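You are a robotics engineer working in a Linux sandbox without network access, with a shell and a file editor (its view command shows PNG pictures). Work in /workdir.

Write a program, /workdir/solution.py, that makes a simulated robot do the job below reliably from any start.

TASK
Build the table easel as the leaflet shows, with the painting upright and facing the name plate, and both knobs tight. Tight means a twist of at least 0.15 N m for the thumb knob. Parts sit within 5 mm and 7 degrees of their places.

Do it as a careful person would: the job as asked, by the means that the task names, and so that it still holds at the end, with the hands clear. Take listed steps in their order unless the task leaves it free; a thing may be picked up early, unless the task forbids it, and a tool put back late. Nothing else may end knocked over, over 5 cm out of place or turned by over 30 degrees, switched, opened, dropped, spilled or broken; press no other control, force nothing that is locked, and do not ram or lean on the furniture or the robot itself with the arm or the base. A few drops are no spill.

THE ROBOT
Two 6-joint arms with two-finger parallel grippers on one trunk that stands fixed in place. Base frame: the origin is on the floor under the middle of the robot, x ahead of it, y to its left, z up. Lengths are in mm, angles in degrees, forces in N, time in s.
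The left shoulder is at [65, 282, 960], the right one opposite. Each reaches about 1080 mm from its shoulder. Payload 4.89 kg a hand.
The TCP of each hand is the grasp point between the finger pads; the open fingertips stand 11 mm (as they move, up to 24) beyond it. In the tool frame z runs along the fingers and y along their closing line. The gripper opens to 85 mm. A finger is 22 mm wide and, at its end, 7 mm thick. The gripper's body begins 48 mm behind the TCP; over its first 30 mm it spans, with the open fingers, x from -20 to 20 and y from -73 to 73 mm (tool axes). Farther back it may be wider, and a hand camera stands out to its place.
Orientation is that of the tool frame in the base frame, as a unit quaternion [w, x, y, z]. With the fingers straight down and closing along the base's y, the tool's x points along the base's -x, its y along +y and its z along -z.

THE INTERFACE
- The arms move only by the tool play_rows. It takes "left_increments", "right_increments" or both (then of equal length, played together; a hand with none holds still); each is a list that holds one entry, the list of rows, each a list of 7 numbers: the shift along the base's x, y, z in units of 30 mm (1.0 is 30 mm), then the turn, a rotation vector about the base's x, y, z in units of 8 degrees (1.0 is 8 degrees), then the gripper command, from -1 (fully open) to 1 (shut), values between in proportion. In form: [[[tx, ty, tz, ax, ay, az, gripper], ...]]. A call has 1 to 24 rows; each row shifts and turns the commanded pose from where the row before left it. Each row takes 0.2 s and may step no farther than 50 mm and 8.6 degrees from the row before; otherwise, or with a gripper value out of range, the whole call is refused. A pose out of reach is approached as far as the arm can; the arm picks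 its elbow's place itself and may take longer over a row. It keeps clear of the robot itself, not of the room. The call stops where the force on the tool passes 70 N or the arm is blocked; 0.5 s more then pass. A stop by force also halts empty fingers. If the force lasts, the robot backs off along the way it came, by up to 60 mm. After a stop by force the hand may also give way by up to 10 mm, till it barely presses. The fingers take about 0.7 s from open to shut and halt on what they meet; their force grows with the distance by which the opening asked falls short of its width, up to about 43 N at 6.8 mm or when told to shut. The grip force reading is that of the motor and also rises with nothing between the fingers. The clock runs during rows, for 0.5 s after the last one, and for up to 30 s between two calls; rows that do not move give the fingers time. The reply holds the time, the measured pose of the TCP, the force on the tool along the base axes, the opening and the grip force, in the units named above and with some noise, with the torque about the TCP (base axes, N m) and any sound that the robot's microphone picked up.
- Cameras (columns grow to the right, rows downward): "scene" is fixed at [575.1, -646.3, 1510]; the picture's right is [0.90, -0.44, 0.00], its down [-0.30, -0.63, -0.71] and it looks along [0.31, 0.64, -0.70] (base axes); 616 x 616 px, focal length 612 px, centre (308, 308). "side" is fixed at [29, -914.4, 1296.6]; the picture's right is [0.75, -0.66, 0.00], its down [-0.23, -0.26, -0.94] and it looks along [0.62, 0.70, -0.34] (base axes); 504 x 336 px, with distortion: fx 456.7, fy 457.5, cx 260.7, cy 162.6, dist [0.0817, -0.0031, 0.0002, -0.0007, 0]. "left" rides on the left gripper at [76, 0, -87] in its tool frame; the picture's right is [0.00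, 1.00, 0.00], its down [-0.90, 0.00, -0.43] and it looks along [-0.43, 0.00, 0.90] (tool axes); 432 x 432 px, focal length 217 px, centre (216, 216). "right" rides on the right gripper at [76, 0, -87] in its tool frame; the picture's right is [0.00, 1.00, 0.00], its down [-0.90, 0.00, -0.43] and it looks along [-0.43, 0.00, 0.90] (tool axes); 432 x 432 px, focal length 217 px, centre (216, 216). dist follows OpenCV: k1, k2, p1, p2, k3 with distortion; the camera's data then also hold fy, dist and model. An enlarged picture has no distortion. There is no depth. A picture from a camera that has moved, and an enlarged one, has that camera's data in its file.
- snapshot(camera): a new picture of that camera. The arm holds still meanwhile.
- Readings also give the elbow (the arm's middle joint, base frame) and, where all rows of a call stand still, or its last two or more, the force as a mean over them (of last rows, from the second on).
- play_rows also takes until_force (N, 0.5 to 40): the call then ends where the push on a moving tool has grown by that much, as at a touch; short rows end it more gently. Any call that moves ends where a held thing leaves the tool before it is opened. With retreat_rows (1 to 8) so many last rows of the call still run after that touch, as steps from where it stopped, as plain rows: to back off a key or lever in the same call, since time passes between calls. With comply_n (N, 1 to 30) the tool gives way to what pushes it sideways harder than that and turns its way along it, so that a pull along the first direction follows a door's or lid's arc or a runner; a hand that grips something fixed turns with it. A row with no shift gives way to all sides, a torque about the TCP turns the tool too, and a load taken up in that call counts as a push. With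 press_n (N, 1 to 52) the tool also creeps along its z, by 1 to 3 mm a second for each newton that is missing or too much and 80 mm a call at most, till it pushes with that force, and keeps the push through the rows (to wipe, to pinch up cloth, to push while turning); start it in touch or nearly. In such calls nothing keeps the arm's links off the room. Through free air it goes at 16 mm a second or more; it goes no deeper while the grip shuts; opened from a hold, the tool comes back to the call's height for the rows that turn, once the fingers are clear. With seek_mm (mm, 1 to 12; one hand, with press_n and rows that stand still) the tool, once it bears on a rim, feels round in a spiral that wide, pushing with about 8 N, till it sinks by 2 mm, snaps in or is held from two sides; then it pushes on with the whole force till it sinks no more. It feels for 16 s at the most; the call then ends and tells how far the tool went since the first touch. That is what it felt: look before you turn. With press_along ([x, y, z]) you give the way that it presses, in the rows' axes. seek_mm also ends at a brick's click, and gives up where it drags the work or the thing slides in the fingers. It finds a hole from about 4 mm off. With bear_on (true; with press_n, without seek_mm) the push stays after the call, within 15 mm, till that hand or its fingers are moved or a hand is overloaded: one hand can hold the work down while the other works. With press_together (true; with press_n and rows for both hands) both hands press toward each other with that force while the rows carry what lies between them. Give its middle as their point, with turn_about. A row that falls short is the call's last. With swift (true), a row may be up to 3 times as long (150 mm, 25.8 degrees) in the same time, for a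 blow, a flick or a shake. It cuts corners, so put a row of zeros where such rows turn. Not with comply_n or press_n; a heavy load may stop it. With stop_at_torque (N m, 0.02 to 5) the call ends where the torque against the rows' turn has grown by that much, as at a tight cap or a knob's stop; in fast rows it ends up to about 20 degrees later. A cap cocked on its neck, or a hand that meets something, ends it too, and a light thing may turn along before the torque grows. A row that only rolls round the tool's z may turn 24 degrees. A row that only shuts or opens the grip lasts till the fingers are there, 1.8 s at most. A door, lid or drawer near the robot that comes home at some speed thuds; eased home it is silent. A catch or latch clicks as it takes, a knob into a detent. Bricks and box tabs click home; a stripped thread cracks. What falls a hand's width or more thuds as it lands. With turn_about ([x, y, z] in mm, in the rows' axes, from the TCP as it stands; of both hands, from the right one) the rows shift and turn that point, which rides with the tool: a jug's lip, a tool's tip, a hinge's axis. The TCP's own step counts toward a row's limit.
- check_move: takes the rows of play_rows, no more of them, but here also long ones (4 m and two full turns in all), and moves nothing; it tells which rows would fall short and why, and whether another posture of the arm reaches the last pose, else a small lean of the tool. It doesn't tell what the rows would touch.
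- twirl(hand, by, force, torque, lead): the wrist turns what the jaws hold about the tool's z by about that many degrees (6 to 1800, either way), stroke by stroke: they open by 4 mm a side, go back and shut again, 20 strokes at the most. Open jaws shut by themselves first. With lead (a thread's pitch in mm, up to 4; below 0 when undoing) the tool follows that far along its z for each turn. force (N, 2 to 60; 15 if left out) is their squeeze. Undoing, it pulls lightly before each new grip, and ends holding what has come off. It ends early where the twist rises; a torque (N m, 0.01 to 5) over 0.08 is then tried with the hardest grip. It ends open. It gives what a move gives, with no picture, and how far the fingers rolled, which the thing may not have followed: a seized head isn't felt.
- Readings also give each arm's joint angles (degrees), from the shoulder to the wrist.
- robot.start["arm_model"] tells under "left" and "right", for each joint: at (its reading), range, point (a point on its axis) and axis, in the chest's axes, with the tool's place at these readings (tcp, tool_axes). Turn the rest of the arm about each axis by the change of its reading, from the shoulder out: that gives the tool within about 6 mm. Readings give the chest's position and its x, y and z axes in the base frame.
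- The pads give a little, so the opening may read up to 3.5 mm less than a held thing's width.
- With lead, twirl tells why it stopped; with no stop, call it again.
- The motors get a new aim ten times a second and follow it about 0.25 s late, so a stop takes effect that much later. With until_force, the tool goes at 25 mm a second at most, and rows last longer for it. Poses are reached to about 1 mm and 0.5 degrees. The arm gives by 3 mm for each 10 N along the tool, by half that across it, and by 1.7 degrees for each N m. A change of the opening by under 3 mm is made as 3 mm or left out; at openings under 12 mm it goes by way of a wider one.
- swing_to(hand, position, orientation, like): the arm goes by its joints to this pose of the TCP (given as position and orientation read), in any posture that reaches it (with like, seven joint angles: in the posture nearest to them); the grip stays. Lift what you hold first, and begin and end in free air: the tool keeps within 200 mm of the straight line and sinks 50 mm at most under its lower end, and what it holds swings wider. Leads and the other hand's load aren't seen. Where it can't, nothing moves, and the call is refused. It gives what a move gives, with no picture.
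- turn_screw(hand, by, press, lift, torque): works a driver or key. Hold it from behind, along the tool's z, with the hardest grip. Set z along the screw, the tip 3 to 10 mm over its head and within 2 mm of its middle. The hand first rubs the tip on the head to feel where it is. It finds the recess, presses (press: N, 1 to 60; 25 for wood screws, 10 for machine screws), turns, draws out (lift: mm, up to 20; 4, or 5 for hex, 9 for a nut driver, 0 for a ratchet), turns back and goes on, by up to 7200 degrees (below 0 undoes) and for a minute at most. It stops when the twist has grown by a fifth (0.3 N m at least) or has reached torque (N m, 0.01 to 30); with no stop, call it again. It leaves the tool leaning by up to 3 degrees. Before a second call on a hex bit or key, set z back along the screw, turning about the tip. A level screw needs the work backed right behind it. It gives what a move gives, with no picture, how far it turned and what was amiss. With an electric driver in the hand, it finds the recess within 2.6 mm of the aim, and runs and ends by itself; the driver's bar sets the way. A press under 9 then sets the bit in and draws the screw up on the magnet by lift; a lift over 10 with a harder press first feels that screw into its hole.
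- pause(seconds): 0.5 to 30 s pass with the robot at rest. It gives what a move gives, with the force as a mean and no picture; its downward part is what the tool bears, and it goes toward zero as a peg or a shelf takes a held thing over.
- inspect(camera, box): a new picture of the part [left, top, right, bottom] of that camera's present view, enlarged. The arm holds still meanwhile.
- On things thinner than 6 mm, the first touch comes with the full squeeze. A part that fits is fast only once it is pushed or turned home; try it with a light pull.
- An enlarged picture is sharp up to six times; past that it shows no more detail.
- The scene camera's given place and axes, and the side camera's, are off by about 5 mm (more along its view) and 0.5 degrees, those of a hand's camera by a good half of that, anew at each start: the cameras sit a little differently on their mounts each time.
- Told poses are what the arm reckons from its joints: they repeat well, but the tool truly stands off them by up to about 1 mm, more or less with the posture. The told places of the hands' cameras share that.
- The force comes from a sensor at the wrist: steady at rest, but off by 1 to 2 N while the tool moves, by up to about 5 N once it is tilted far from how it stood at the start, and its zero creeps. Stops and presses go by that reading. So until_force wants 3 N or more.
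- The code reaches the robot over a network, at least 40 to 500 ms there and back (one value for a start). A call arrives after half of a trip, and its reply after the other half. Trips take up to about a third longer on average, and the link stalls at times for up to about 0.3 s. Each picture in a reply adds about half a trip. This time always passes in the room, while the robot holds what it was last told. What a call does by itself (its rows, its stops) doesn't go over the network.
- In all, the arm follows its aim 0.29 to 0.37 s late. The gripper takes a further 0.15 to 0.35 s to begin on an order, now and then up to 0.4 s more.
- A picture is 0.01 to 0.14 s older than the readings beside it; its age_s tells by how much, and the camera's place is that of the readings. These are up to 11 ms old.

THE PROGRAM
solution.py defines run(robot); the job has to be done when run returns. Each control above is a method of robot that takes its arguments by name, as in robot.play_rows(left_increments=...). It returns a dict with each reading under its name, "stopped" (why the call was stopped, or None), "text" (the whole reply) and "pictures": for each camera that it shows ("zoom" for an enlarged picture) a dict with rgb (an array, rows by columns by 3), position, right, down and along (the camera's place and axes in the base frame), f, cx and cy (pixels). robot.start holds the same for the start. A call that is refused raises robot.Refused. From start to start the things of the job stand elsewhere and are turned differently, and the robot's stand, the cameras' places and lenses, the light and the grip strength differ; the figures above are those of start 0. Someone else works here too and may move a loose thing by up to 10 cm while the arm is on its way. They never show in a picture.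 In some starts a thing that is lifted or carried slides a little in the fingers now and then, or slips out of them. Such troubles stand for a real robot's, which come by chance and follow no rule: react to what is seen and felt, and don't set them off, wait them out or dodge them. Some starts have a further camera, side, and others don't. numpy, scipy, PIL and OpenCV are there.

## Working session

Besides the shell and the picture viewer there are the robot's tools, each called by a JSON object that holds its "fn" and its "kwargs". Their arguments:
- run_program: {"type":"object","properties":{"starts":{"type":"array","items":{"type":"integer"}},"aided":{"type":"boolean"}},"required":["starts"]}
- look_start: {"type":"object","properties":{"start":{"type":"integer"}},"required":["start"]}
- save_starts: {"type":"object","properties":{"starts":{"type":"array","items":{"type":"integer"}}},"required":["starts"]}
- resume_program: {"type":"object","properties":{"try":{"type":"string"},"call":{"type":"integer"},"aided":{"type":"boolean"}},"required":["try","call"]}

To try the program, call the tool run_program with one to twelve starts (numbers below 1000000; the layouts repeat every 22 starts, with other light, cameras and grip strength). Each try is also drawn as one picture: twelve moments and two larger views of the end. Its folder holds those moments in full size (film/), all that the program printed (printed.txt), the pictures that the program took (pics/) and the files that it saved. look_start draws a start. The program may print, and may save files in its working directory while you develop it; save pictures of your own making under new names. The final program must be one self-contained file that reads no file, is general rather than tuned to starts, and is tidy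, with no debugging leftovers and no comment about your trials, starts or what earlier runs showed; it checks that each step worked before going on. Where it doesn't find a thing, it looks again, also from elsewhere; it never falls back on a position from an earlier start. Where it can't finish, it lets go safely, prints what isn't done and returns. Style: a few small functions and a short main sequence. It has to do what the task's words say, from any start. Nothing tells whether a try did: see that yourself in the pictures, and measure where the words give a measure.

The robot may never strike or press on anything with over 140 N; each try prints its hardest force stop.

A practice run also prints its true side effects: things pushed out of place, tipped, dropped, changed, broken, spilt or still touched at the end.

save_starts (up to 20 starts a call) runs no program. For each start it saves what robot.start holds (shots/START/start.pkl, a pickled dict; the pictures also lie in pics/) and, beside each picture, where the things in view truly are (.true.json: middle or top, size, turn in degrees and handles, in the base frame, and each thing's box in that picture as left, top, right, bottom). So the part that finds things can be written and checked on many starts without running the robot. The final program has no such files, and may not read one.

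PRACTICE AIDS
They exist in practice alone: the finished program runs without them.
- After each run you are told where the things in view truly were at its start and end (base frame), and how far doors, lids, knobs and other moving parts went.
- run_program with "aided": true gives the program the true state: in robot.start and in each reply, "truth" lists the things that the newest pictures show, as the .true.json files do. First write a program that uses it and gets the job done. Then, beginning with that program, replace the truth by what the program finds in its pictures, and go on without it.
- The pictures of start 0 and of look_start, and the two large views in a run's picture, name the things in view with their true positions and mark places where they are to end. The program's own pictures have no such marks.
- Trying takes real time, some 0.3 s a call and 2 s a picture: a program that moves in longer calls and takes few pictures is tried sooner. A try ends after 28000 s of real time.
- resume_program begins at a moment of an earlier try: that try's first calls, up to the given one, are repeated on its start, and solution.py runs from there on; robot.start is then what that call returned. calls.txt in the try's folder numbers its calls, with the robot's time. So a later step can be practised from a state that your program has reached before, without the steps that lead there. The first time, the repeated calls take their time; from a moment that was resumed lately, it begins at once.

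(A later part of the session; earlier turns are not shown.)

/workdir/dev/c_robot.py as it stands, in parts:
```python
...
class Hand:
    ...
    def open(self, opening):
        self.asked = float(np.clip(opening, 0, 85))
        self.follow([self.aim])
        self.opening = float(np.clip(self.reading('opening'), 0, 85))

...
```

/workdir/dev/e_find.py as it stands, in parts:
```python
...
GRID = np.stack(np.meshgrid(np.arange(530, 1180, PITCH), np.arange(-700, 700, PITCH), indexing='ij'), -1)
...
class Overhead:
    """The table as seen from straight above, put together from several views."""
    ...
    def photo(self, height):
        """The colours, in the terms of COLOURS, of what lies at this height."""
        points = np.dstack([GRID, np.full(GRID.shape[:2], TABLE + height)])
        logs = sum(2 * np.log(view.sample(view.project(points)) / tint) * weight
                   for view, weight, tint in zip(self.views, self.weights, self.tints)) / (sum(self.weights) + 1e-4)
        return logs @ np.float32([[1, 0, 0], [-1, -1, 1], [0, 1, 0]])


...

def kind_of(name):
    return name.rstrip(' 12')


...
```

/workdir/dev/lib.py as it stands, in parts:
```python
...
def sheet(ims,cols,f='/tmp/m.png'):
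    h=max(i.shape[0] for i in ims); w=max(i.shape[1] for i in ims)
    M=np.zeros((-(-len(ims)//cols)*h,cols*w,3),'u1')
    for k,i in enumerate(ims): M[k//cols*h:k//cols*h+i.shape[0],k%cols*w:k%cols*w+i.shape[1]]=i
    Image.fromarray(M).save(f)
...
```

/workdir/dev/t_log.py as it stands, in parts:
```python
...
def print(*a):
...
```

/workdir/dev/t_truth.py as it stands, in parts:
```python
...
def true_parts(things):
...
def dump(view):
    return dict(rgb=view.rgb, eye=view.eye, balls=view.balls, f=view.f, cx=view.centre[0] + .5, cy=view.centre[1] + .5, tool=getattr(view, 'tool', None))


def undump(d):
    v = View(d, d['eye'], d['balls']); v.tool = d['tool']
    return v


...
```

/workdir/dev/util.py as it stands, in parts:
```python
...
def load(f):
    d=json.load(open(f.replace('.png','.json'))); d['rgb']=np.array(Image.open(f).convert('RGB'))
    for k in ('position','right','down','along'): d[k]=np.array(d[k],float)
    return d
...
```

```bash
cd /workdir/dev; cat f_job.py; cat t_log.py t_job.py t_truth.py
```

```text
# ---------------------------------------------------------------- looking closely

def aimed(hand, target, yaw, lean, distance):
    """The tool pose that has the target at this distance before the camera, clear of the fingers."""
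    T = tool((0, 0, 0), yaw, lean)
    eye = T @ hand.lens
    ray = eye[:3, 2] - 0.25 * eye[:3, 1]
    return shift(*target - eye[:3, 3] - distance * ray / norm(ray)) @ T


def calibration_poses(hand, part):
    """How good a set of views of this part the hand can take, and their poses."""
    solids, found = hand.cell.solids(), {}
    for yaw, lean in product(range(-100, 101, 20), (-15, 5, 25)):
        T = aimed(hand, part.middle(), yaw, lean, 250)
        if hand.room(T, solids) > 20:
            found[yaw, lean] = T
    if len(found) < 4:
        return 0, []
    low, high = min(found)[0], max(found)[0]
    wishes = ((low, 5), ((low + high) / 2, 25), ((low + high) / 2, -15), (high, 5))
    chosen = [min(found, key=lambda key: norm(np.subtract(key, wish))) for wish in wishes]
    return min(high - low, 160), [found[key] for key in dict.fromkeys(chosen)]


def calibrate(hand):
    """Finds how the hand's camera truly sits, from views all round one large part."""
    cell = hand.cell
    options = [(*calibration_poses(hand, cell.parts[name]), cell.parts[name])
               for name in ('base', 'ledge', 'bar', 'rail', 'panel block')]
    for _, poses, part in sorted(options, key=lambda option: -option[0]):
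        views, others, lens = [], cell.others(part), hand.lens
        for T in poses:
            hand.travel(T, rest=3)
            views.append(hand.look(part.points(), 18))
        for _ in range(3):
            d, r = lens_error(part, views, others)
            lens = shift(*d) @ turn(r, lens[:3, 3]) @ lens
            for view in views:
                view.eye = view.tool @ lens
        fit(part, views, others, lying(part, 2, 1))
        if views and min(fit(part, [view], others, lying(part, 0.05, 0.02, 0.02)) for view in views) > 0.4:
            hand.lens = lens
            return
    raise Trouble(f'the {hand.name} camera could not be calibrated')


def standoff(hand, T):
    """A free pose a little short of T, from which the camera sees what lies there."""
    solids = hand.cell.solids()
    poses = [shift(z=up) @ T @ shift(z=-back) for back, up in ((55, 30), (30, 50), (75, 15), (0, 75), (25, 30))]
    return next((pose for pose in poses if hand.room(pose, solids, hand.asked) > 6), shift(z=LIFT) @ T)


def locate(hand, part, mm=10.0, degrees=6.0):
    """Refits a part from where the hand stands, and tells whether it is there."""
    view, others = hand.look(part.points(), mm + 5), hand.cell.others(part)
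    guesses = [Part(part.kind, part.T @ turn(yaw * Z)) for yaw in ((0, 10, -10) if part.kind == 'knob' else (0,))]
    quality, T = max(((fit(guess, [view], others, lying(guess, mm, degrees)), guess.T) for guess in guesses),
                     key=lambda option: option[0])
    if quality > 0.5:
        part.T = T
    return quality > 0.5


def check_hold(hand):
    """Refits the held part, which may have slid or swung between the pads."""
    part = hand.held
    view = hand.look(part.points(), 10)
    y, pads = view.tool[:3, 1], carry(view.tool, (0, 0, 12))
    x, swing = np.cross(y, Z), 6 if SIZE[part.kind][0] > 100 else 2
    part.T = view.tool @ hand.hold
    freedoms = [twist(2 * x), twist(2 * y), twist(7 * Z), twist(axis=0.4 * x, about=pads),
                twist(axis=swing * y, about=pads), twist(axis=(3 if part.kind == 'knob' else 0.4) * Z, about=pads)]
    if fit(part, [view], hand.cell.others(part), freedoms) > 0.45:
        hand.hold = inv(view.tool) @ part.T
    part.T = view.tool @ hand.hold


# ---------------------------------------------------------------- handling

def take(hand, part, grip):
    """Shuts the fingers on a part after a close look at it."""
    hand.asked = grip.open
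    hand.travel(standoff(hand, part.T @ grip.T), rest=2)
    hand.opening = grip.open
    if not locate(hand, part):
        raise Lost(f'the {part.kind} is not where it was')
    goal = part.T @ grip.T
    hand.move(shift(z=24) @ goal, rest=1)
    hand.follow(line(hand.aim, goal, 5), rest=1, until_force=8)
    short = hand.pose()[2, 3] - goal[2, 3]
    if short < 2.5:
        hand.open(0)
    if short >= 2.5 or abs(hand.opening - grip.width + 1) > 3.5:
        let_go(hand, grip.open)
        raise Lost(f'the fingers missed the {part.kind}')


def let_go(hand, opening, rise=LIFT):
    hand.held = None
    hand.open(opening)
    hand.move(shift(z=rise) @ hand.aim, 20)


def pick(hand, part, grip):
    take(hand, part, grip)
    hand.held, hand.hold = part, inv(grip.T)
    hand.move(shift(z=LIFT) @ hand.aim, 10)


def drag(cell, part, goal):
    """Slides a part that is too wide or too far to lift; it is held by one of its holes."""
    for _ in range(4):
        _, hand, grip = plan_drag(cell, part, goal)
        if hand is None:
            raise Trouble(f'the {part.kind} cannot be drawn nearer')
        take(hand, part, grip)
        hold = inv(part.T) @ hand.aim
        hand.glide([T @ hold for T in line(part.T, goal, 12, 3)], rest=1)
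        part.T = goal
        let_go(hand, grip.open, 15)
        hand.travel(standoff(hand, goal @ grip.T), rest=2)
        if not locate(hand, part, 20, 12):
            raise Lost(f'the {part.kind} did not follow the hand')
        d, r = gap(part.T, goal)
        if norm(d) < 12 and norm(r) < 6:
            return


def relocate(cell, name, site):
    """Moves a flat part to a free place from which it can be seated."""
    part = cell.parts[name]
    solids = cell.solids(but=[part])
    for _, spot in zip(range(40), free_spots(cell, name, site)):
        _, hand, grip, _ = plan_carry(cell, part, spot, LIFT, solids, solids, seating=False)
        if hand:
            pick(hand, part, grip)
            hand.travel(shift(z=LIFT) @ spot @ grip.T, rest=1)
            check_hold(hand)
            hand.move(shift(z=8) @ spot @ inv(hand.hold))
            hand.follow(line(hand.aim, shift(z=-12) @ hand.aim, 3), until_force=5)
            part.T = spot
            let_go(hand, grip.open)
            return
    raise Trouble(f'the {name} is out of reach')


# ---------------------------------------------------------------- seating

def bearers(name):
    """The parts that lead this one to its seat, with points that mark where it enters them."""
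    kind, _, number = name.partition(' ')
    if kind in ('post', 'plate'):
        return {'base': oblong(*SIZE[kind][:2], 30, *SEATS[name][:2])}
    if kind in ('painting', 'crest'):
        return {'ledge': oblong(133, 10, 18)} if kind == 'painting' else {'rail': MORTISE + 12 * Z}
    top = np.r_[oblong(10, 10, SHOULDER), [186.5 * Z]]
    return {f'post {n}': top for n in number or '12'}


def vantage(hand, near, marks):
    """The free pose, close to this one, from which the hand's camera sees the most of these points."""
    cell, part = hand.cell, hand.held
    solids, load = cell.solids(but=[part]), carry(hand.hold, EDGES[part.kind][::4, :3])
    aside = near[:3, 1]
    ahead = np.cross(aside, Z)
    best = (-1e9, near)
    for x, y, z, lean in product((0, 40, 80, 120), (25, -25, 45, -45, 70, -70), (0, 40, 90), (0, 20)):
        T = shift(*x * ahead + y * aside + z * Z) @ near @ turn(-lean * Y)
        cost = (norm((T - near)[:3, 3]) + 3 * lean + norm((T - hand.aim)[:3, 3]) / 10) / 400
        if 1 - cost > best[0] and hand.room(T, solids, load=load) > 8:
            view = View(hand.picture, T @ hand.lens, hand.occluders(T))
            hidden = Solids([*cell.others(part), Part(part.kind, T @ hand.hold)]).hide
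            seen = [view.shows(marks + d, 25) & ~hidden(view.eye[:3, 3], marks + d) for d in (3 * aside, -3 * aside)]
            best = max(best, (np.mean(seen) - cost, T), key=lambda option: option[0])
    return best[1]


def sight_bearer(hand, part, marks):
    """Refits the part of the easel that the next one goes onto."""
    if part.kind == 'post':
        top = part.at(z=175)
        part.T = shift(*top[:2], TABLE + SOCKET) @ turn(heading(part.T) * Z)
        freedoms = [twist(5 * X), twist(5 * Y), twist(axis=3 * Z, about=top), twist(0.7 * Z),
                    twist(axis=0.5 * X, about=top), twist(axis=0.5 * Y, about=top)]
        views = [hand.look(marks, 18)]
    else:
        freedoms, views = lying(part, 6, 3), [hand.look(part.points(), 8), hand.look(marks, 25)]
    if fit(part, views, hand.cell.others(part), freedoms) < 0.45:
        raise Lost(f'the {part.kind} is not where it was')


def seat_and_mouth(cell, name):
    """Poses of a part in its seat and where it begins to enter."""
    base, leads = cell.parts['base'].T, [cell.parts[n] for n in bearers(name)]
    seat, lead = base @ shift(*SEATS[name]), leads[0]
    entry = TABLE + ENTRY[cell.parts[name].kind]
    if lead.kind == 'base':
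        return seat, shift(z=entry - seat[2, 3]) @ seat
    poses = []
    for height in (seat[2, 3], entry):
        points = np.array([part.at(z=height - part.T[2, 3]) for part in leads])
        along = points[0] - points[1] if len(leads) == 2 else lead.T[:3, 0]
        off = (np.degrees(np.arctan2(along[1], along[0])) - heading(base) + 45) % 90 - 45
        poses.append(shift(*points.mean(0)[:2], height) @ turn((heading(base) + off) * Z))
    return poses


def hover(hand, name, yaw):
    """Brings the held part beside its place, so that the camera sees both, and refits them."""
    cell = hand.cell
    near = shift(z=22) @ seat_and_mouth(cell, name)[1] @ turn(yaw * Z) @ inv(hand.hold)
    for bearer, marks in bearers(name).items():
        marks = carry(cell.parts[bearer].T, marks)
        hand.travel(vantage(hand, near, marks), rest=2)
        sight_bearer(hand, cell.parts[bearer], marks)
    check_hold(hand)


PECKS = [(0, 0), (0, 1), (0, -1), (1, 0), (-1, 0), (1, 1), (-1, -1), (1, -1), (-1, 1), (0, 2), (0, -2)]


def peck(hand, seat, mouth, nudge):
    """Lowers the held part from above the mouth till it bears, and gives its height over the seat."""
    offset, back = shift(*mouth[:3, :3] @ (*nudge, 0)), inv(hand.hold)
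    hand.move(shift(z=max(0, mouth[2, 3] + 4 - hand.held.T[2, 3])) @ hand.aim, 10)
    hand.move(offset @ shift(z=4) @ mouth @ back, rest=2)
    hand.follow(line(hand.aim, offset @ shift(z=-5) @ seat @ back, 4), until_force=8)
    print('   peck', nudge, 'above seat %.1f' % (hand.held.T[2, 3] - seat[2, 3]))
    return hand.held.T[2, 3] - seat[2, 3]


def lower(hand, name, yaw):
    """Lowers the held part into its seat; tries round about while it stands on a rim."""
    kind = hand.held.kind
    seat, mouth = (T @ turn(yaw * Z) for T in seat_and_mouth(hand.cell, name))
    hand.travel(shift(z=16) @ mouth @ inv(hand.hold))
    limit = peck(hand, seat, mouth, (5, 0)) - 1.3 if kind == 'knob' else 3
    step = 0.9 if kind in ('crest', 'plate') else 1.5
    return any(peck(hand, seat, mouth, np.multiply(nudge, step)) < limit for nudge in PECKS)


def tighten(hand):
    hand.held = None
    for _ in range(6):
        reply = hand.cell.robot.twirl(hand=hand.name, by=1800, force=20, torque=0.22, lead=1.0)
        stopped = hand.note(reply)
        hand.aim = hand.pose()
        print('   twirl', reply['fingers rolled'], reply['strokes'], stopped, reply['time_s'], hand.aim[:3, 3])
        if stopped:
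            break
    if 'torque asked' not in (stopped or ''):
        raise Lost('the knob did not screw on')


def install(cell, name):
    part, site = cell.parts[name], cell.parts['base'].T
    _, hand, grip, goal = plan_seating(cell, name, site)
    if hand is None:
        relocate(cell, name, site)
        _, hand, grip, goal = plan_seating(cell, name, site)
    yaw = heading(inv(site) @ goal)
    print(name, hand.name, 'lean', grip.lean, 'yaw', round(yaw))
    pick(hand, part, grip)
    hover(hand, name, yaw)
    if not lower(hand, name, yaw):
        raise Trouble(f'the {name} does not go in')
    rise = ENTRY[part.kind] + TABLE - part.T[2, 3] + 22
    if part.kind == 'knob':
        tighten(hand)
    let_go(hand, min(grip.width + 8, 85), rise)
    hand.travel(standoff(hand, goal @ grip.T), rest=1)
    locate(hand, part, 3, 3)


import pickle, time as _time
np.set_printoptions(precision=2, suppress=True, linewidth=170)
_print, _log = print, []


def print(*a):
    text = ' '.join(map(str, a))
    if not _log:
        _log.append(open('log.txt', 'w'))
    _log[0].write(text + '\n'); _log[0].flush()
    if text.startswith(('TROUBLE', 'LOST', 'DONE', 'Not done', 'The easel')):
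        _print(text[:200])


DEV = dict(truth={}, n=0, cell=None, depth=0, fits=[], calls=0)


def _true_of(part):
    best = None
    for t in DEV['truth'].values():
        if NAMES.get(t['name']) == part.kind:
            d = norm(np.array(t['centre']) - part.middle())
            if best is None or d < best[0]:
                best = (d, t)


class Spy:
    def __init__(self, robot):
        self._r, self.start, self.Refused = robot, robot.start, robot.Refused
        self._note(robot.start)

    def _note(self, reply):
        if reply.get('truth'):
            DEV['truth'] = dict(enumerate(reply['truth']))

    def __getattr__(self, name):
        def call(**kw):
            reply = getattr(self._r, name)(**kw)
            DEV['calls'] += 1
            self._note(reply)
            if reply.get('stopped'):
                h = 'left' if 'left_increments' in kw or kw.get('hand') == 'left' else 'right'
                print('      [%d] stop:' % DEV['calls'], reply['stopped'][:70], 'F', reply.get(h + '_force'), 'M', reply.get(h + '_moment'), 'op', reply.get(h + '_opening'))
            if 'sound' in reply.get('text', '').lower() or 'thud' in reply.get('text', ''):
                print('      [%d] heard:' % DEV['calls'], [l for l in reply['text'].splitlines() if 'sound' in l.lower() or 'thud' in l])
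            return reply
        return call


_fit = fit


def fit(part, views, others, freedoms, **kw):
    before = part.T
    q = _fit(part, views, others, freedoms, **kw)
    import sys
    caller = sys._getframe(1).f_code.co_name
    if caller == '<genexpr>': caller = sys._getframe(2).f_code.co_name
    if caller in ('locate', 'check_hold', 'sight_bearer', 'verify', 'refit'):
        d, r = gap(before, part.T)
        t = _true_of(part)
        err = (part.middle() - t['centre']) if t else None
        DEV['n'] += 1
        print('    fit#%d [%d] t=%.0f %s %s q=%.2f moved' % (DEV['n'], DEV['calls'], DEV['cell'].readings.get('time_s', 0), caller, part.kind, q), d, r, 'err', err, t and 'yaw %.1f/%s z%s' % (heading(part.T), t['yaw'], t['foot_top_z']))
        im = overlay(views[0], [part], others, 2 if views[0].rgb.shape[0] < 500 else 1)
        cv2.imwrite('f%03d_%s.jpg' % (DEV['n'], part.kind.replace(' ', '')), im[:, :, ::-1])
        DEV['fits'].append(dict(n=DEV['n'], caller=caller, kind=part.kind, before=before, after=part.T, q=q, views=[dump(v) for v in views],
                                others=[(o.kind, o.T) for o in others], freedoms=np.array(freedoms), truth=t))
    return q


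def save_state(cell, tag):
    state = dict(parts={n: (p.kind, p.T) for n, p in cell.parts.items()}, table=cell.table, calls=DEV['calls'], start={k: v for k, v in cell.robot.start.items()},
                 hands=[dict(aim=h.aim, lens=h.lens, mount=h.mount, opening=h.opening, asked=h.asked, picture={k: v for k, v in h.picture.items()}) for h in cell.hands])
    pickle.dump(state, open('state_%s.pkl' % tag.replace(' ', ''), 'wb'))
    print('== state', tag, 'call', DEV['calls'], 't', cell.readings.get('time_s'))


_follow = Hand.follow


def _logged_follow(self, poses, rest=0, **options):
    r = _follow(self, poses, rest, **options)
    d, w = gap(self.aim, self.pose())
    if (norm(d) > 1.2 or norm(w) > 0.4) and (rest or options) or norm(d) > 6:
        print('      [%d] off aim' % DEV['calls'], d, w, 'rest', rest, options, 'F', self.reading('force'))
    return r


Hand.follow = _logged_follow


def refind(cell, name):
    part = cell.parts[name]
    for hand in cell.hands:
        hand.held = None
        hand.open(60)
        hand.travel(hand.home)
    DEV['n'] += 1
    cv2.imwrite('f%03d_lost.jpg' % DEV['n'], cell.look().rgb[:, :, ::-1])
    seated = [cell.parts[n] for n in list(SEATS)[:list(SEATS).index(name)]] if name in SEATS else []
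    cands = [t for t in DEV['truth'].values() if NAMES.get(t['name']) == part.kind]
    twins = [p for p in cell.others(part) if p.kind == part.kind]
    t = max(cands, key=lambda t: min([norm(p.middle() - t['centre']) for p in twins], default=0))
    print('REFIND', name, t)
    part.T = shift(*t['centre'][:2], t['foot_top_z'][0]) @ turn((t['yaw'] + 15 * (part.kind == 'knob')) * Z)
    if abs(t['foot_top_z'][1] - t['foot_top_z'][0] - SIZE[part.kind][2]) > 2.5:
        raise Trouble('not upright')


def try_install(cell, name):
    for _ in range(3):
        try:
            return install(cell, name)
        except Lost as e:
            print('LOST', e)
            refind(cell, name)


def run(robot):
    robot = Spy(robot)
    cell = DEV['cell'] = Cell(robot)
    cell.parts = true_parts(robot.start['truth'])
    cell.table = np.array([[585, -520], [1000, 540]])
    try:
        for hand in cell.hands:
            hand.travel(hand.home)
        for hand in cell.hands:
            calibrate(hand)
            print(hand.name, 'lens', gap(hand.mount, hand.lens))
        site, away = choose_site(cell)
        for name, part in cell.parts.items():
            if part in away:
                relocate(cell, name, site)
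        if site is not cell.parts['base'].T:
            drag(cell, cell.parts['base'], site)
        save_state(cell, 'site')
        for name in SEATS:
            try_install(cell, name)
            save_state(cell, name)
    except Trouble as e:
        print('TROUBLE', e)
    finally:
        pickle.dump(DEV['fits'], open('fits.pkl', 'wb'))


NAMES = {'easel base': 'base', 'easel post': 'post', 'collar': 'collar', 'easel ledge': 'ledge', 'panel painting': 'painting',
         'clamp bar': 'bar', 'top rail': 'rail', 'sun crest': 'crest', 'stamped name plate': 'plate', 'thumb knob': 'knob',
         'post block': 'post block', 'panel block': 'panel block'}


def true_parts(things):
    parts = {}
    for t in things:
        kind = NAMES.get(t['name'])
        if kind:
            name = kind
            if kind in ('post', 'collar', 'knob'):
                name = kind + (' 2' if kind + ' 1' in parts else ' 1')
            parts[name] = Part(kind, shift(*t['centre'][:2], t['foot_top_z'][0]) @ turn((t['yaw'] + 15 * (kind == 'knob')) * Z))
    if 'panel block' not in parts and 'plate' in parts and 'painting' in parts:
        parts['panel block'] = Part('panel block', shift(*(parts['plate'].at() + parts['painting'].at())[:2] / 2, 740) @ turn(heading(parts['plate'].T) * Z))
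    if 'post block' not in parts and 'crest' in parts:
        parts['post block'] = Part('post block', shift(*parts['crest'].at()[:2], 740) @ turn(heading(parts['crest'].T) * Z))
    return parts


def dump(view):
    return dict(rgb=view.rgb, eye=view.eye, balls=view.balls, f=view.f, cx=view.centre[0] + .5, cy=view.centre[1] + .5, tool=getattr(view, 'tool', None))


def undump(d):
    v = View(d, d['eye'], d['balls']); v.tool = d['tool']
    return v


def overlay(view, parts, others=(), scale=1, color=(0, 255, 0)):
    im = cv2.resize(view.rgb, None, fx=scale, fy=scale, interpolation=cv2.INTER_CUBIC)
    for p in parts:
        pts, _ = visible_edges(p, view, [o for o in others if o is not p])
        for u, v in (view.project(pts) + .5) * scale - .5:
            cv2.circle(im, (int(round(u * 16)), int(round(v * 16))), 12, color, -1, cv2.LINE_AA, 4)
    return im


def restore(cell, st):
    cell.parts = {n: Part(k, T) for n, (k, T) in st['parts'].items()}
    cell.table = st['table']
    for h, d in zip(cell.hands, st['hands']):
        for k, v in d.items():
            setattr(h, k, v)
```

```bash
cd /workdir/dev; cat lib.py o_plan.py o_s.py t_collect.py t_resume.py; cat ../brief.sh; ls ../runs | head -80; ls ../shots
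```

```text
import glob, os
_d=os.path.dirname(os.path.abspath(__file__))
for _f in sorted(glob.glob(_d+'/[a-h]_*.py'))+[_d+'/t_truth.py']:
    exec(compile(open(_f).read(),_f,'exec'))
import pickle, time
from PIL import Image
np.set_printoptions(precision=2,suppress=True,linewidth=160)
def sheet(ims,cols,f='/tmp/m.png'):
    h=max(i.shape[0] for i in ims); w=max(i.shape[1] for i in ims)
    M=np.zeros((-(-len(ims)//cols)*h,cols*w,3),'u1')
    for k,i in enumerate(ims): M[k//cols*h:k//cols*h+i.shape[0],k%cols*w:k%cols*w+i.shape[1]]=i
    Image.fromarray(M).save(f)
class _R: pass
def load_state(f):
    st=pickle.load(open(f,'rb')); r=_R(); r.start=pickle.load(open(_d+'/../shots/0/start.pkl','rb'))
    cell=Cell(r); restore(cell,st); return cell
from lib import *
import sys, json, glob
class R: pass
LEAF={0:(1128,-210,-6),1:(1078,-140,3),2:(1141,-190,-3),3:(1183,-127,0),4:(1138,-210,6),8:(1098,-328,15),12:(1143,-75,-3),13:(1141,-212,3),14:(1141,-185,-3),16:(1111,-360,-3),18:(1118,-190,-3),19:(1131,-265,-3)}
def layout(s):
    r=R(); r.start=pickle.load(open(f'../shots/{s}/start.pkl','rb')); cell=Cell(r)
    th={}
    for f in glob.glob(f'../shots/{s}/pics/*.true.json'):
        d=json.load(open(f)); d=d if isinstance(d,list) else d.get('things',d)
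        for t in d: th[(t['name'],tuple(t['centre']))]=t
    cell.parts=true_parts(list(th.values()))
    pts=np.vstack([p.points() for p in cell.parts.values()]); cell.table=np.array([pts.min(0)[:2],pts.max(0)[:2]])+[[-8],[8]]
    if s in LEAF: cell.parts['leaflet']=Part('leaflet',shift(*LEAF[s][:2],TABLE)@turn(LEAF[s][2]*Z))
    return cell
if __name__=='__main__':
  for s in map(int,sys.argv[1:]):
    cell=layout(s); t=time.time()
    try: site,away=choose_site(cell)
    except Trouble as e: print(s,e); continue
    names=[n for n,p in cell.parts.items() if p in away]; out=[]
    print(s,'%.0fs'%(time.time()-t),'site',site[:2,3],round(heading(site)),'from',cell.parts['base'].at()[:2],round(heading(cell.parts['base'].T)),names)
    def reloc(n):
        t=time.time(); part=cell.parts[n]; so=cell.solids(but=[part])
        for k,spot in zip(range(40),free_spots(cell,n,site)):
            if plan_carry(cell,part,spot,LIFT,so,so,seating=False)[1]:
                out.append('[%s -> %s %.0fs]'%(n,spot[:2,3],time.time()-t)); part.T=spot; return
        out.append('[%s STUCK %.0fs]'%(n,time.time()-t))
    for n in names: reloc(n)
    cell.parts['base'].T=site
    for n in SEATS:
        c,h,g,goal=plan_seating(cell,n,site)
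        if h is None: reloc(n); c,h,g,goal=plan_seating(cell,n,site)
        out.append('%s:%s%s/%.0f'%(n[:3],h and h.name[0],g and g.lean,c)); cell.parts[n].T=site@shift(*SEATS[n])
    print('    ',' '.join(out))
from lib import *
import glob,sys
S=(44,23,46,25,48,30,34,35,14,16,18,19); C={}; ims=[]
class R: pass
for s in S:
    D=pickle.load(open(f'../runs/015_start{s}/data.pkl','rb'))
    r=R(); r.start=D['start']; cell=Cell(r); DEBUG.clear()
    t=time.time(); V=[undump(d) for d in D['survey']]; O=Overhead(V); P=true_parts(D['truth']); out=[]
    miss=identify(cell,O); t=time.time()-t
    worst=[]
    for n,p in cell.parts.items():
        if n=='leaflet': continue
        tr=min((q for q in P.values() if q.kind==p.kind),key=lambda q:norm(q.at()-p.at()))
        per={'knob':30,'collar':90,'post':90,'base':360,'plate':360,'painting':360,'panel block':360}.get(p.kind,180)
        worst.append((round(norm(tr.at()-p.at()),1),round(abs((heading(p.T)-heading(tr.T)+per/2)%per-per/2),1),n))
    print(s,'%.0fs'%t,miss,max(worst),sorted(worst,key=lambda w:-w[1])[:3])
    for n in ('base','post block','panel block'):
        d=sorted([x for x in DEBUG if x[0]==n],key=lambda x:-(x[2]+np.mean(x[3] if len(x[3]) else x[2])+x[1]))
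        print('    ',[(x[1],x[2],x[3].tolist()) for x in d[:4]])


def run(robot):
    import pickle
    cell = Cell(robot)
    out = {'truth': robot.start['truth'], 'survey': [], 'mounts': [], 'start': robot.start}
    for h in cell.hands:
        h.lens = true_lens(h.picture, h.mount)
        h.travel(h.home)
    out['scene'] = dump(cell.look())
    for h in cell.hands:
        for y in (500, 280, 60):
            h.travel(tool((740, h.side * y, 1080), 0, 5), rest=2)
            v = h.look()
            out['survey'].append(dump(v))
            out['mounts'].append((h.name, np.round(np.concatenate(gap(v.tool, h.pose())), 2), np.round(np.concatenate(gap(h.aim, h.pose())), 2)))
    out['truth2'] = robot.snapshot(camera='scene').get('truth')
    pickle.dump(out, open('data.pkl', 'wb'))


def run(robot):
    st = pickle.load(open('/workdir/runs/' + RESUME, 'rb'))
    robot = Spy(robot)
    DEV['calls'] = st['calls']
    robot.start = st.get('start') or pickle.load(open('/workdir/shots/0/start.pkl', 'rb'))
    cell = DEV['cell'] = Cell(robot)
    restore(cell, st)
    cell.readings.update(robot.pause(seconds=0.5))
    try:
        job(cell)
    except Trouble as e:
        print('TROUBLE', e)
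    finally:
        pickle.dump(DEV['fits'], open('fits.pkl', 'wb'))
#!/bin/bash
grep -v -e "fit#" -e "off aim" -e "force on the tool changed" /workdir/runs/$1/log.txt | cut -c1-200
002_start0
003_start0
004_start8
005_start13
006_start22
007_start0
007_start12
007_start3
007_start4
008_start0
009_start0
010_start0
011_start0
012_start0
013_start0
014_start1
014_start2
015_start14
015_start16
015_start18
015_start19
015_start23
015_start25
015_start30
015_start34
015_start35
015_start44
015_start46
015_start48
0
1
10
11
12
13
14
15
16
17
18
19
2
3
4
5
6
7
8
9
```

View /workdir/start0/pics/000_scene.png

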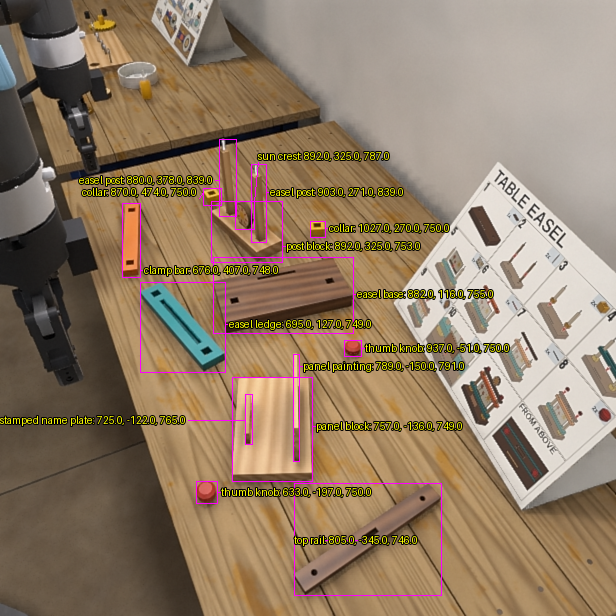

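```bash
cd /workdir/dev; cat > o_tab.py <<'E'
from lib import *
S=(44,23,46,25,48,30,34,35,14,16,18,19); ims=[]
for s in S:
    D=pickle.load(open(f'../runs/015_start{s}/data.pkl','rb'))
    V=[undump(d) for d in D['survey']]; O=Overhead(V)
    p=O.photo(0)
    im=np.clip(128+p*(400,400,150),0,255).astype('u1')[::-1,::-1]
    ims.append(im)
sheet(ims,3)
E
python o_tab.py
```

```text
(no output)
```

View /tmp/m.png

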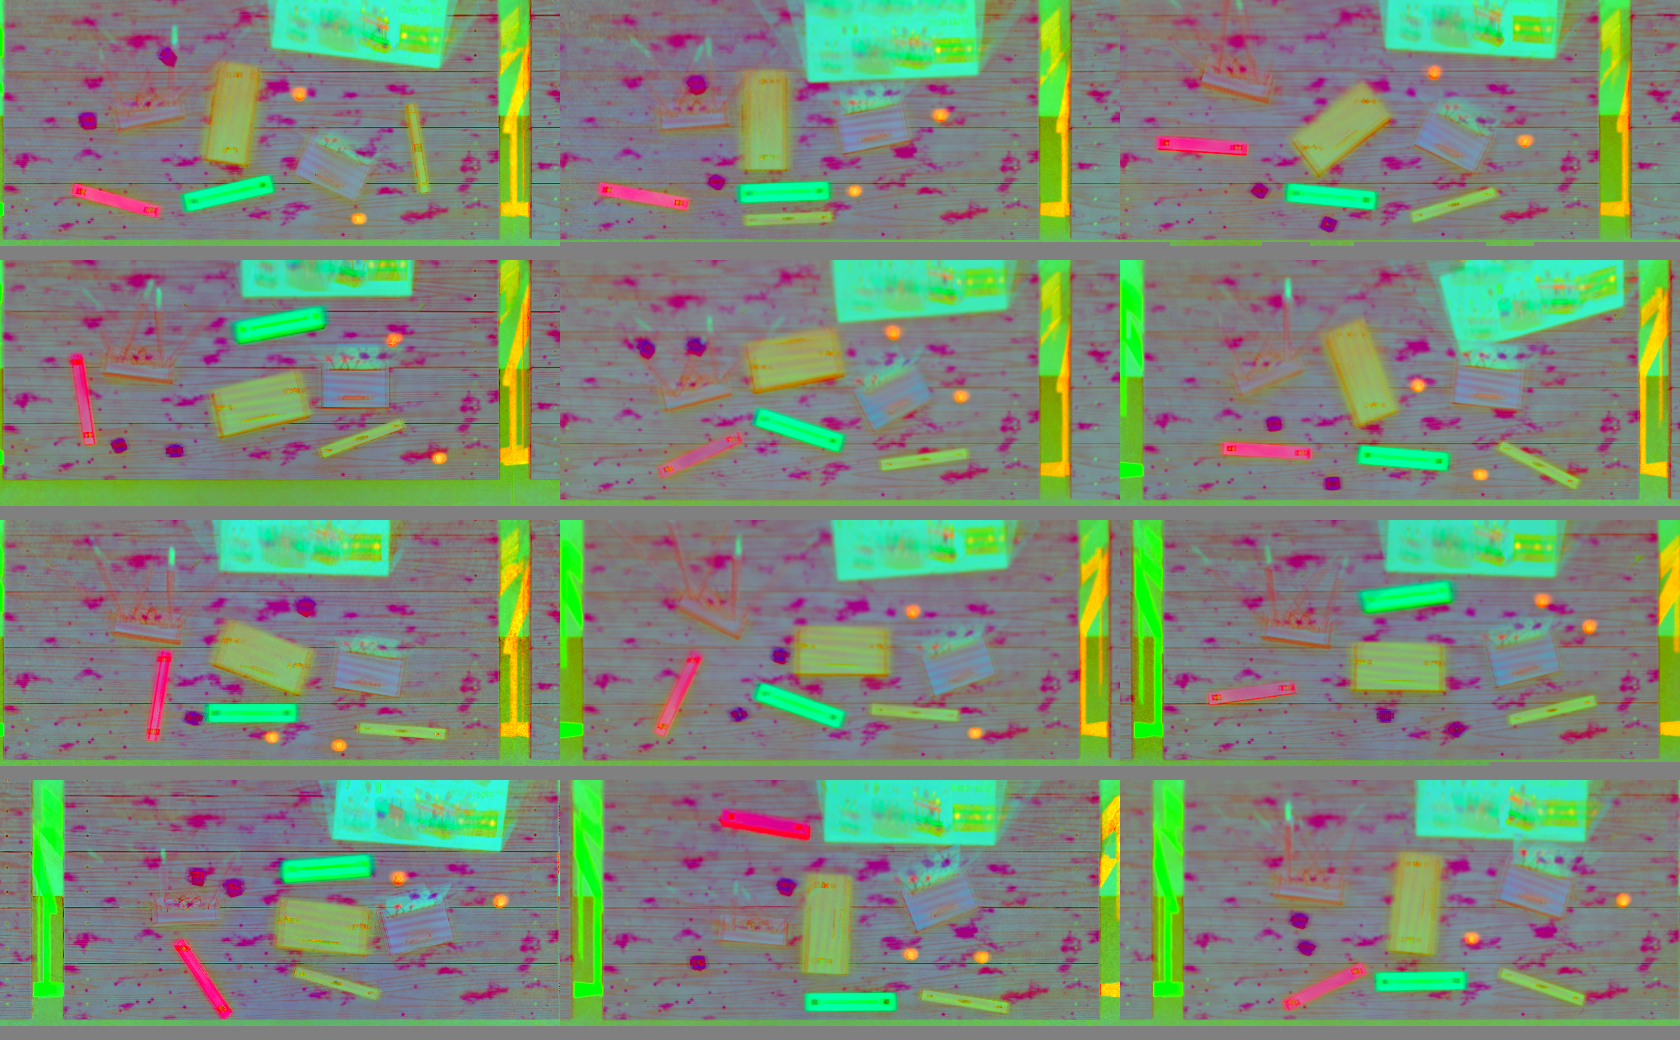

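```bash
cd /workdir/runs; grep -h "stop:" */log.txt | sed 's/^ *\[[0-9]*\] //; s/ F \[.*//' | sed 's/[0-9.]\+/N/g' | sort | uniq -c; grep -h -B2 -A2 "LOST" */log.txt | cut -c1-220 | head -40; echo; grep -h -B1 "== state" 014_start1/log.txt 014_start2/log.txt | grep -v "^--" | cut -c1-190
```

```text
     11 stop: stopped in row N (left hand): the force on the tool changed by as muc
     30 stop: stopped in row N (left hand): the force on the tool changed by as much
      1 stop: stopped in row N (left hand): the held thing left the tool; the comman
     17 stop: stopped in row N (right hand): the force on the tool changed by as muc
      2 stop: the twist at the wrist rose to the torque asked for
      [83] off aim [ 0.32 -0.02 -0.16] [-0.21 -0.18  0.33] rest 2 {} F [-0.4, 1.3, 0.8]
    fit#13 [84] t=158 locate collar q=0.64 moved [1.59 1.   0.09] [ 0.06 -0.04  0.27] err [1.58 0.99 0.09] yaw -125.7/-126.0 z[740.0, 760.0]
LOST the fingers missed the collar
REFIND collar 1 {'name': 'collar', 'centre': [758.0, 418.0, 750.0], 'size': [28.0, 28.0, 20.0], 'yaw': -127.0, 'tilt': 0, 'foot_top_z': [740.0, 760.0]}
collar 1 left lean 35 yaw 0
--
    fit#37 [206] t=376 locate rail q=0.92 moved [2.22 1.11 0.03] [-0.12 -0.04 -0.44] err [2.22 1.12 0.03] yaw 106.6/107.0 z[740.0, 752.0]
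      [211] stop: stopped in row 5 (left hand): the held thing left the tool; the comman F [0.1, -0.8, 0.6] M [0.11, 0.0, -0.03] op 0.0
LOST the rail slipped out of the fingers
REFIND rail {'name': 'top rail', 'centre': [674.0, -102.0, 746.0], 'size': [220.0, 26.0, 12.0], 'yaw': 94.0, 'tilt': 0, 'foot_top_z': [740.0, 752.0]}
rail left lean 0 yaw 180
--
    fit#45 [238] t=429 locate knob q=0.44 moved [2.25 0.07 0.03] [ 0.    0.01 -1.9 ] err [2.25 0.07 0.03] yaw -110.9/-134.0 z[740.0, 760.0]
    fit#46 [238] t=429 locate knob q=0.42 moved [ 2.33 -0.08  0.03] [0.01 0.01 2.48] err [ 2.33 -0.08  0.03] yaw -126.5/-134.0 z[740.0, 760.0]
LOST the knob is not where it was
REFIND knob 1 {'name': 'thumb knob', 'centre': [987.0, -85.0, 750.0], 'size': [27.0, 27.0, 20.0], 'yaw': -134.0, 'tilt': 0, 'foot_top_z': [740.0, 760.0]}
    fit#48 [245] t=442 locate knob q=0.50 moved [ 2.17 -0.13  0.04] [-0.02  0.03 -0.59] err [ 2.18 -0.13  0.04] yaw -119.6/-134.0 z[740.0, 760.0]
    fit#49 [245] t=442 locate knob q=0.40 moved [ 2.14 -0.07  0.03] [ 0.    0.   -1.79] err [ 2.14 -0.07  0.03] yaw -110.8/-134.0 z[740.0, 760.0]
    fit#50 [245] t=442 locate knob q=0.41 moved [ 2.32 -0.32  0.02] [-0.01 -0.    2.38] err [ 2.32 -0.32  0.02] yaw -126.6/-134.0 z[740.0, 760.0]
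LOST the knob is not where it was
REFIND knob 1 {'name': 'thumb knob', 'centre': [987.0, -85.0, 750.0], 'size': [27.0, 27.0, 20.0], 'yaw': -134.0, 'tilt': 0, 'foot_top_z': [740.0, 760.0]}
    fit#52 [252] t=455 locate knob q=0.55 moved [2.2  0.19 0.03] [-0.01  0.04 -0.96] err [2.21 0.19 0.03] yaw -120.0/-134.0 z[740.0, 760.0]
--
    fit#57 [265] t=472 locate knob q=0.39 moved [2.74 1.14 0.02] [-0.    0.01 -3.95] err [ 1.75 -0.86  0.02] yaw -113.0/-133.0 z[740.0, 760.0]
    fit#58 [265] t=472 locate knob q=0.42 moved [2.71 0.97 0.03] [-0.01  0.02  4.28] err [ 1.71 -1.03  0.03] yaw -124.7/-133.0 z[740.0, 760.0]
LOST the knob is not where it was
REFIND knob 1 {'name': 'thumb knob', 'centre': [901.0, -198.0, 750.0], 'size': [27.0, 27.0, 20.0], 'yaw': -133.0, 'tilt': 0, 'foot_top_z': [740.0, 760.0]}
== state knob 1 call 270 t 479.9
--
    fit#61 [272] t=484 locate knob q=0.35 moved [ 1.63 -0.64  0.02] [-0.    0.01 -3.03] err [ 1.63 -0.64  0.02] yaw 67.0/45.0 z[740.0, 760.0]
    fit#62 [272] t=484 locate knob q=0.32 moved [ 2.2  -0.63  0.01] [-0.01 -0.01  0.95] err [ 2.19 -0.63  0.01] yaw 50.9/45.0 z[740.0, 760.0]
LOST the knob is not where it was
REFIND knob 2 {'name': 'thumb knob', 'centre': [821.0, -312.0, 750.0], 'size': [27.0, 27.0, 20.0], 'yaw': 45.0, 'tilt': 0, 'foot_top_z': [740.0, 760.0]}
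knob 2 right lean 0 yaw -120
--
    fit#65 [279] t=494 locate knob q=0.31 moved [ 2.61 -0.84  0.02] [-0.   -0.01 -0.56] err [ 2.61 -0.84  0.02] yaw 69.4/45.0 z[740.0, 760.0]
    fit#66 [279] t=494 locate knob q=0.33 moved [ 2.57 -0.8   0.01] [-0.   -0.01  1.42] err [ 2.57 -0.8   0.01] yaw 51.4/45.0 z[740.0, 760.0]
LOST the knob is not where it was
REFIND knob 2 {'name': 'thumb knob', 'centre': [821.0, -312.0, 750.0], 'size': [27.0, 27.0, 20.0], 'yaw': 45.0, 'tilt': 0, 'foot_top_z': [740.0, 760.0]}
knob 2 right lean 0 yaw -120

    fit#6 [56] t=121 locate base q=0.96 moved [ 0.29 -1.29 -0.01] [-0.05 -0.05 -0.21] err [ 0.28 -1.28 -0.01] yaw 134.8/135.0 z[740.0, 770.0]
== state site call 56 t 121.4
    fit#10 [75] t=148 locate post q=0.96 moved [-0.   -0.66  0.08] [ 0.07  0.32 -0.03] err [ 0.43 -1.34  1.27] yaw -135.4/-135.0 z[746.0, 932.0]
== state post 1 call 75 t 148.0
    fit#14 [93] t=172 locate post q=0.95 moved [-0.38 -0.35  0.06] [ 0.02  0.2  -0.07] err [-0.41 -0.55  1.4 ] yaw -135.2/-135.0 z[746.0, 932.0]
== state post 2 call 93 t 171.6
    fit#20 [123] t=225 locate collar q=0.77 moved [-1.51  1.25 -0.07] [-0.01  0.01 -0.53] err [ 0.48 -0.78  0.38] yaw 134.8/135.0 z[770.0, 790.0]
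== state collar 1 call 123 t 224.7
    fit#24 [141] t=259 locate collar q=0.78 moved [-1.7  -1.83 -0.16] [ 0.03 -0.02 -0.16] err [ 0.21 -0.28  0.52] yaw 134.9/135.0 z[770.0, 790.0]
== state collar 2 call 141 t 259.4
    fit#29 [161] t=297 locate ledge q=0.94 moved [-0.36 -0.31 -0.17] [ 0.04  0.06 -0.01] err [-0.38 -1.18  0.36] yaw -45.7/-46.0 z[790.0, 808.0]
== state ledge call 161 t 296.6
    fit#33 [181] t=333 locate painting q=0.98 moved [-0.54  0.12  0.03] [ 0.05 -0.06  0.08] err [-0.57  0.67  1.07] yaw 134.3/134.0 z[796.0, 886.0]
== state painting call 181 t 332.6
    fit#38 [201] t=367 locate bar q=0.98 moved [-0.55 -0.6  -0.03] [ 0.05  0.05 -0.35] err [ 0.36 -0.53  0.68] yaw -46.2/-46.0 z[877.0, 893.0]
== state bar call 201 t 367.2
    fit#43 [220] t=399 locate rail q=0.87 moved [ 0.12 -0.14 -0.15] [ 0.07  0.06 -0.03] err [-0.02 -0.67  0.83] yaw -46.5/-47.0 z[912.0, 924.0]
== state rail call 220 t 399.4
    fit#51 [243] t=589 locate knob q=0.38 moved [-0.53  2.28 -0.04] [-0.   -0.03 -0.24] err [-0.74  1.02  6.71] yaw -116.4/-151.0 z[924.0, 944.0]
== state knob 1 call 243 t 589.4
    fit#59 [267] t=784 locate knob q=0.22 moved [-1.82  2.35 -0.01] [-0.02 -0.    0.29] err [2.47 3.86 7.16] yaw -114.7/-140.0 z[924.0, 944.0]
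== state knob 2 call 267 t 783.8
    fit#63 [286] t=814 locate crest q=0.75 moved [ 0.24  0.17 -0.01] [-0.03  0.03  0.23] err [ 0.82 -0.2   1.55] yaw 134.2/134.0 z[915.0, 976.0]
== state crest call 286 t 813.9
    fit#4 [41] t=93 locate base q=0.90 moved [ 3.63 -0.17  0.07] [-0.04 -0.06  0.09] err [2.61 0.84 0.07] yaw -67.4/-67.0 z[740.0, 770.0]
== state site call 41 t 92.8
    fit#8 [62] t=124 locate post q=0.91 moved [-0.96 -0.63  0.05] [-0.32 -0.13  0.4 ] err [0.67 0.83 1.23] yaw -67.0/-67.0 z[746.0, 932.0]
== state post 1 call 62 t 124.1
    fit#12 [80] t=148 locate post q=0.89 moved [ 0.04 -0.75  0.  ] [-0.12 -0.08 -0.3 ] err [0.28 1.27 1.58] yaw -67.6/-67.0 z[746.0, 932.0]
== state post 2 call 80 t 147.7
    fit#18 [113] t=210 locate collar q=0.68 moved [ 0.55 -0.31  0.12] [ 0.01 -0.04 -0.68] err [ 3.37  2.13 -0.84] yaw -66.3/-67.0 z[770.0, 790.0]
== state collar 1 call 113 t 210.2
    fit#22 [131] t=246 locate collar q=0.83 moved [-1.07 -1.25 -0.05] [ 0.02 -0.05 -0.55] err [0.76 1.18 0.86] yaw 113.1/113.0 z[770.0, 790.0]
== state collar 2 call 131 t 245.5
    fit#27 [151] t=282 locate ledge q=0.99 moved [-0.65  1.09 -0.09] [-0.03  0.   -0.02] err [2.02 1.23 0.86] yaw 112.6/113.0 z[790.0, 808.0]
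== state ledge call 151 t 281.8
    fit#31 [173] t=316 locate painting q=0.98 moved [-0.91 -1.51  0.03] [ 0.04 -0.1   0.03] err [-0.46 -1.17  1.56] yaw -66.8/-67.0 z[796.0, 886.0]
== state painting call 173 t 315.6
    fit#36 [204] t=373 locate bar q=0.97 moved [-0.65  1.11  0.04] [ 0.13  0.06 -0.01] err [1.95 0.93 0.67] yaw -67.2/-67.0 z[877.0, 893.0]
== state bar call 204 t 373.3
    fit#43 [235] t=420 locate rail q=0.86 moved [-0.95  1.4   0.04] [-0.02 -0.   -0.03] err [1.28 1.7  0.82] yaw 112.9/113.0 z[912.0, 924.0]
== state rail call 235 t 420.4
REFIND knob 1 {'name': 'thumb knob', 'centre': [901.0, -198.0, 750.0], 'size': [27.0, 27.0, 20.0], 'yaw': -133.0, 'tilt': 0, 'foot_top_z': [740.0, 760.0]}
== state knob 1 call 270 t 479.9
REFIND knob 2 {'name': 'thumb knob', 'centre': [821.0, -312.0, 750.0], 'size': [27.0, 27.0, 20.0], 'yaw': 45.0, 'tilt': 0, 'foot_top_z': [740.0, 760.0]}
== state knob 2 call 291 t 511.7
    fit#75 [321] t=552 locate crest q=0.72 moved [-1.26  2.55 -0.  ] [-0.03 -0.02 -0.27] err [0.73 2.26 2.24] yaw 112.1/112.0 z[915.0, 976.0]
== state crest call 321 t 552.5
```

```bash
cd /workdir/dev; python - <<'E'
import re
s=open('e_find.py').read()
s=s.replace('''def kind_of(name):''','''def table_extent(overhead, parts):
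    """The table's two corners (x, y): from the parts outward, as far as wood is seen."""
    bare = (overhead.photo(0)[..., 1] > 0.1) | (sum(overhead.weights)[..., 0] < 1e-3)
    points = np.vstack([part.points() for part in parts if part.kind != 'leaflet'])
    xs, ys, low, high = GRID[:, 0, 0], GRID[0, :, 1], points.min(0), points.max(0)
    rows, columns = xs[bare[:, abs(ys) < 400].mean(1) > 0.7], ys[bare[abs(xs - 800) < 150].mean(0) > 0.7]
    return np.array([(rows[rows < low[0]].max(initial=xs[0]), columns[columns < low[1]].max(initial=ys[0])),
                     (max(high[0], 1000), columns[columns > high[1]].min(initial=ys[-1]))])


def kind_of(name):''')
open('e_find.py','w').write(s)
E
cat > o_tab.py <<'E'
from lib import *
S=(44,23,46,25,48,30,34,35,14,16,18,19); T={}
for s in S:
    D=pickle.load(open(f'../runs/015_start{s}/data.pkl','rb'))
    V=[undump(d) for d in D['survey']]; O=Overhead(V); P=true_parts(D['truth'])
    e=table_extent(O,P.values()); pts=np.vstack([p.points() for p in P.values()])
    print(s%22,e.ravel(),pts.min(0)[:2],pts.max(0)[:2]); T[s%22]=e
pickle.dump(T,open('tables.pkl','wb'))
E
python o_tab.py
```

```text
0 [ 577.5  -555.   1045.23  695.  ] [ 619.5  -375.05] [1045.23  516.88]
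1 [ 577.5 -505.  1000.   697.5] [ 615.17 -265.1 ] [979.   597.76]
2 [ 577.5  -505.   1016.67  697.5 ] [ 600.4  -325.04] [1016.67  601.71]
3 [ 612.5  -555.   1045.78  697.5 ] [ 669.75 -412.25] [1045.78  517.17]
4 [ 575.   -520.   1001.47  697.5 ] [ 634.47 -322.74] [1001.47  499.29]
8 [ 577.5  -605.   1011.07  645.  ] [ 605.83 -451.57] [1011.07  441.58]
12 [ 577.5 -555.  1000.   695. ] [ 603.67 -416.64] [972.29 417.35]
13 [ 575.   -607.5  1006.23  675.  ] [ 632.9  -393.28] [1006.23  462.8 ]
14 [ 575.   -677.5  1010.25  595.  ] [ 635.2  -492.11] [1010.25  477.88]
16 [ 577.5 -700.  1000.   545. ] [ 581.98 -562.15] [976.62 318.45]
18 [ 577.5  -655.   1089.04  595.  ] [ 597.82 -421.74] [1089.04  365.39]
19 [ 577.5 -700.  1000.   545. ] [ 602.82 -568.4 ] [979.3  311.67]
```

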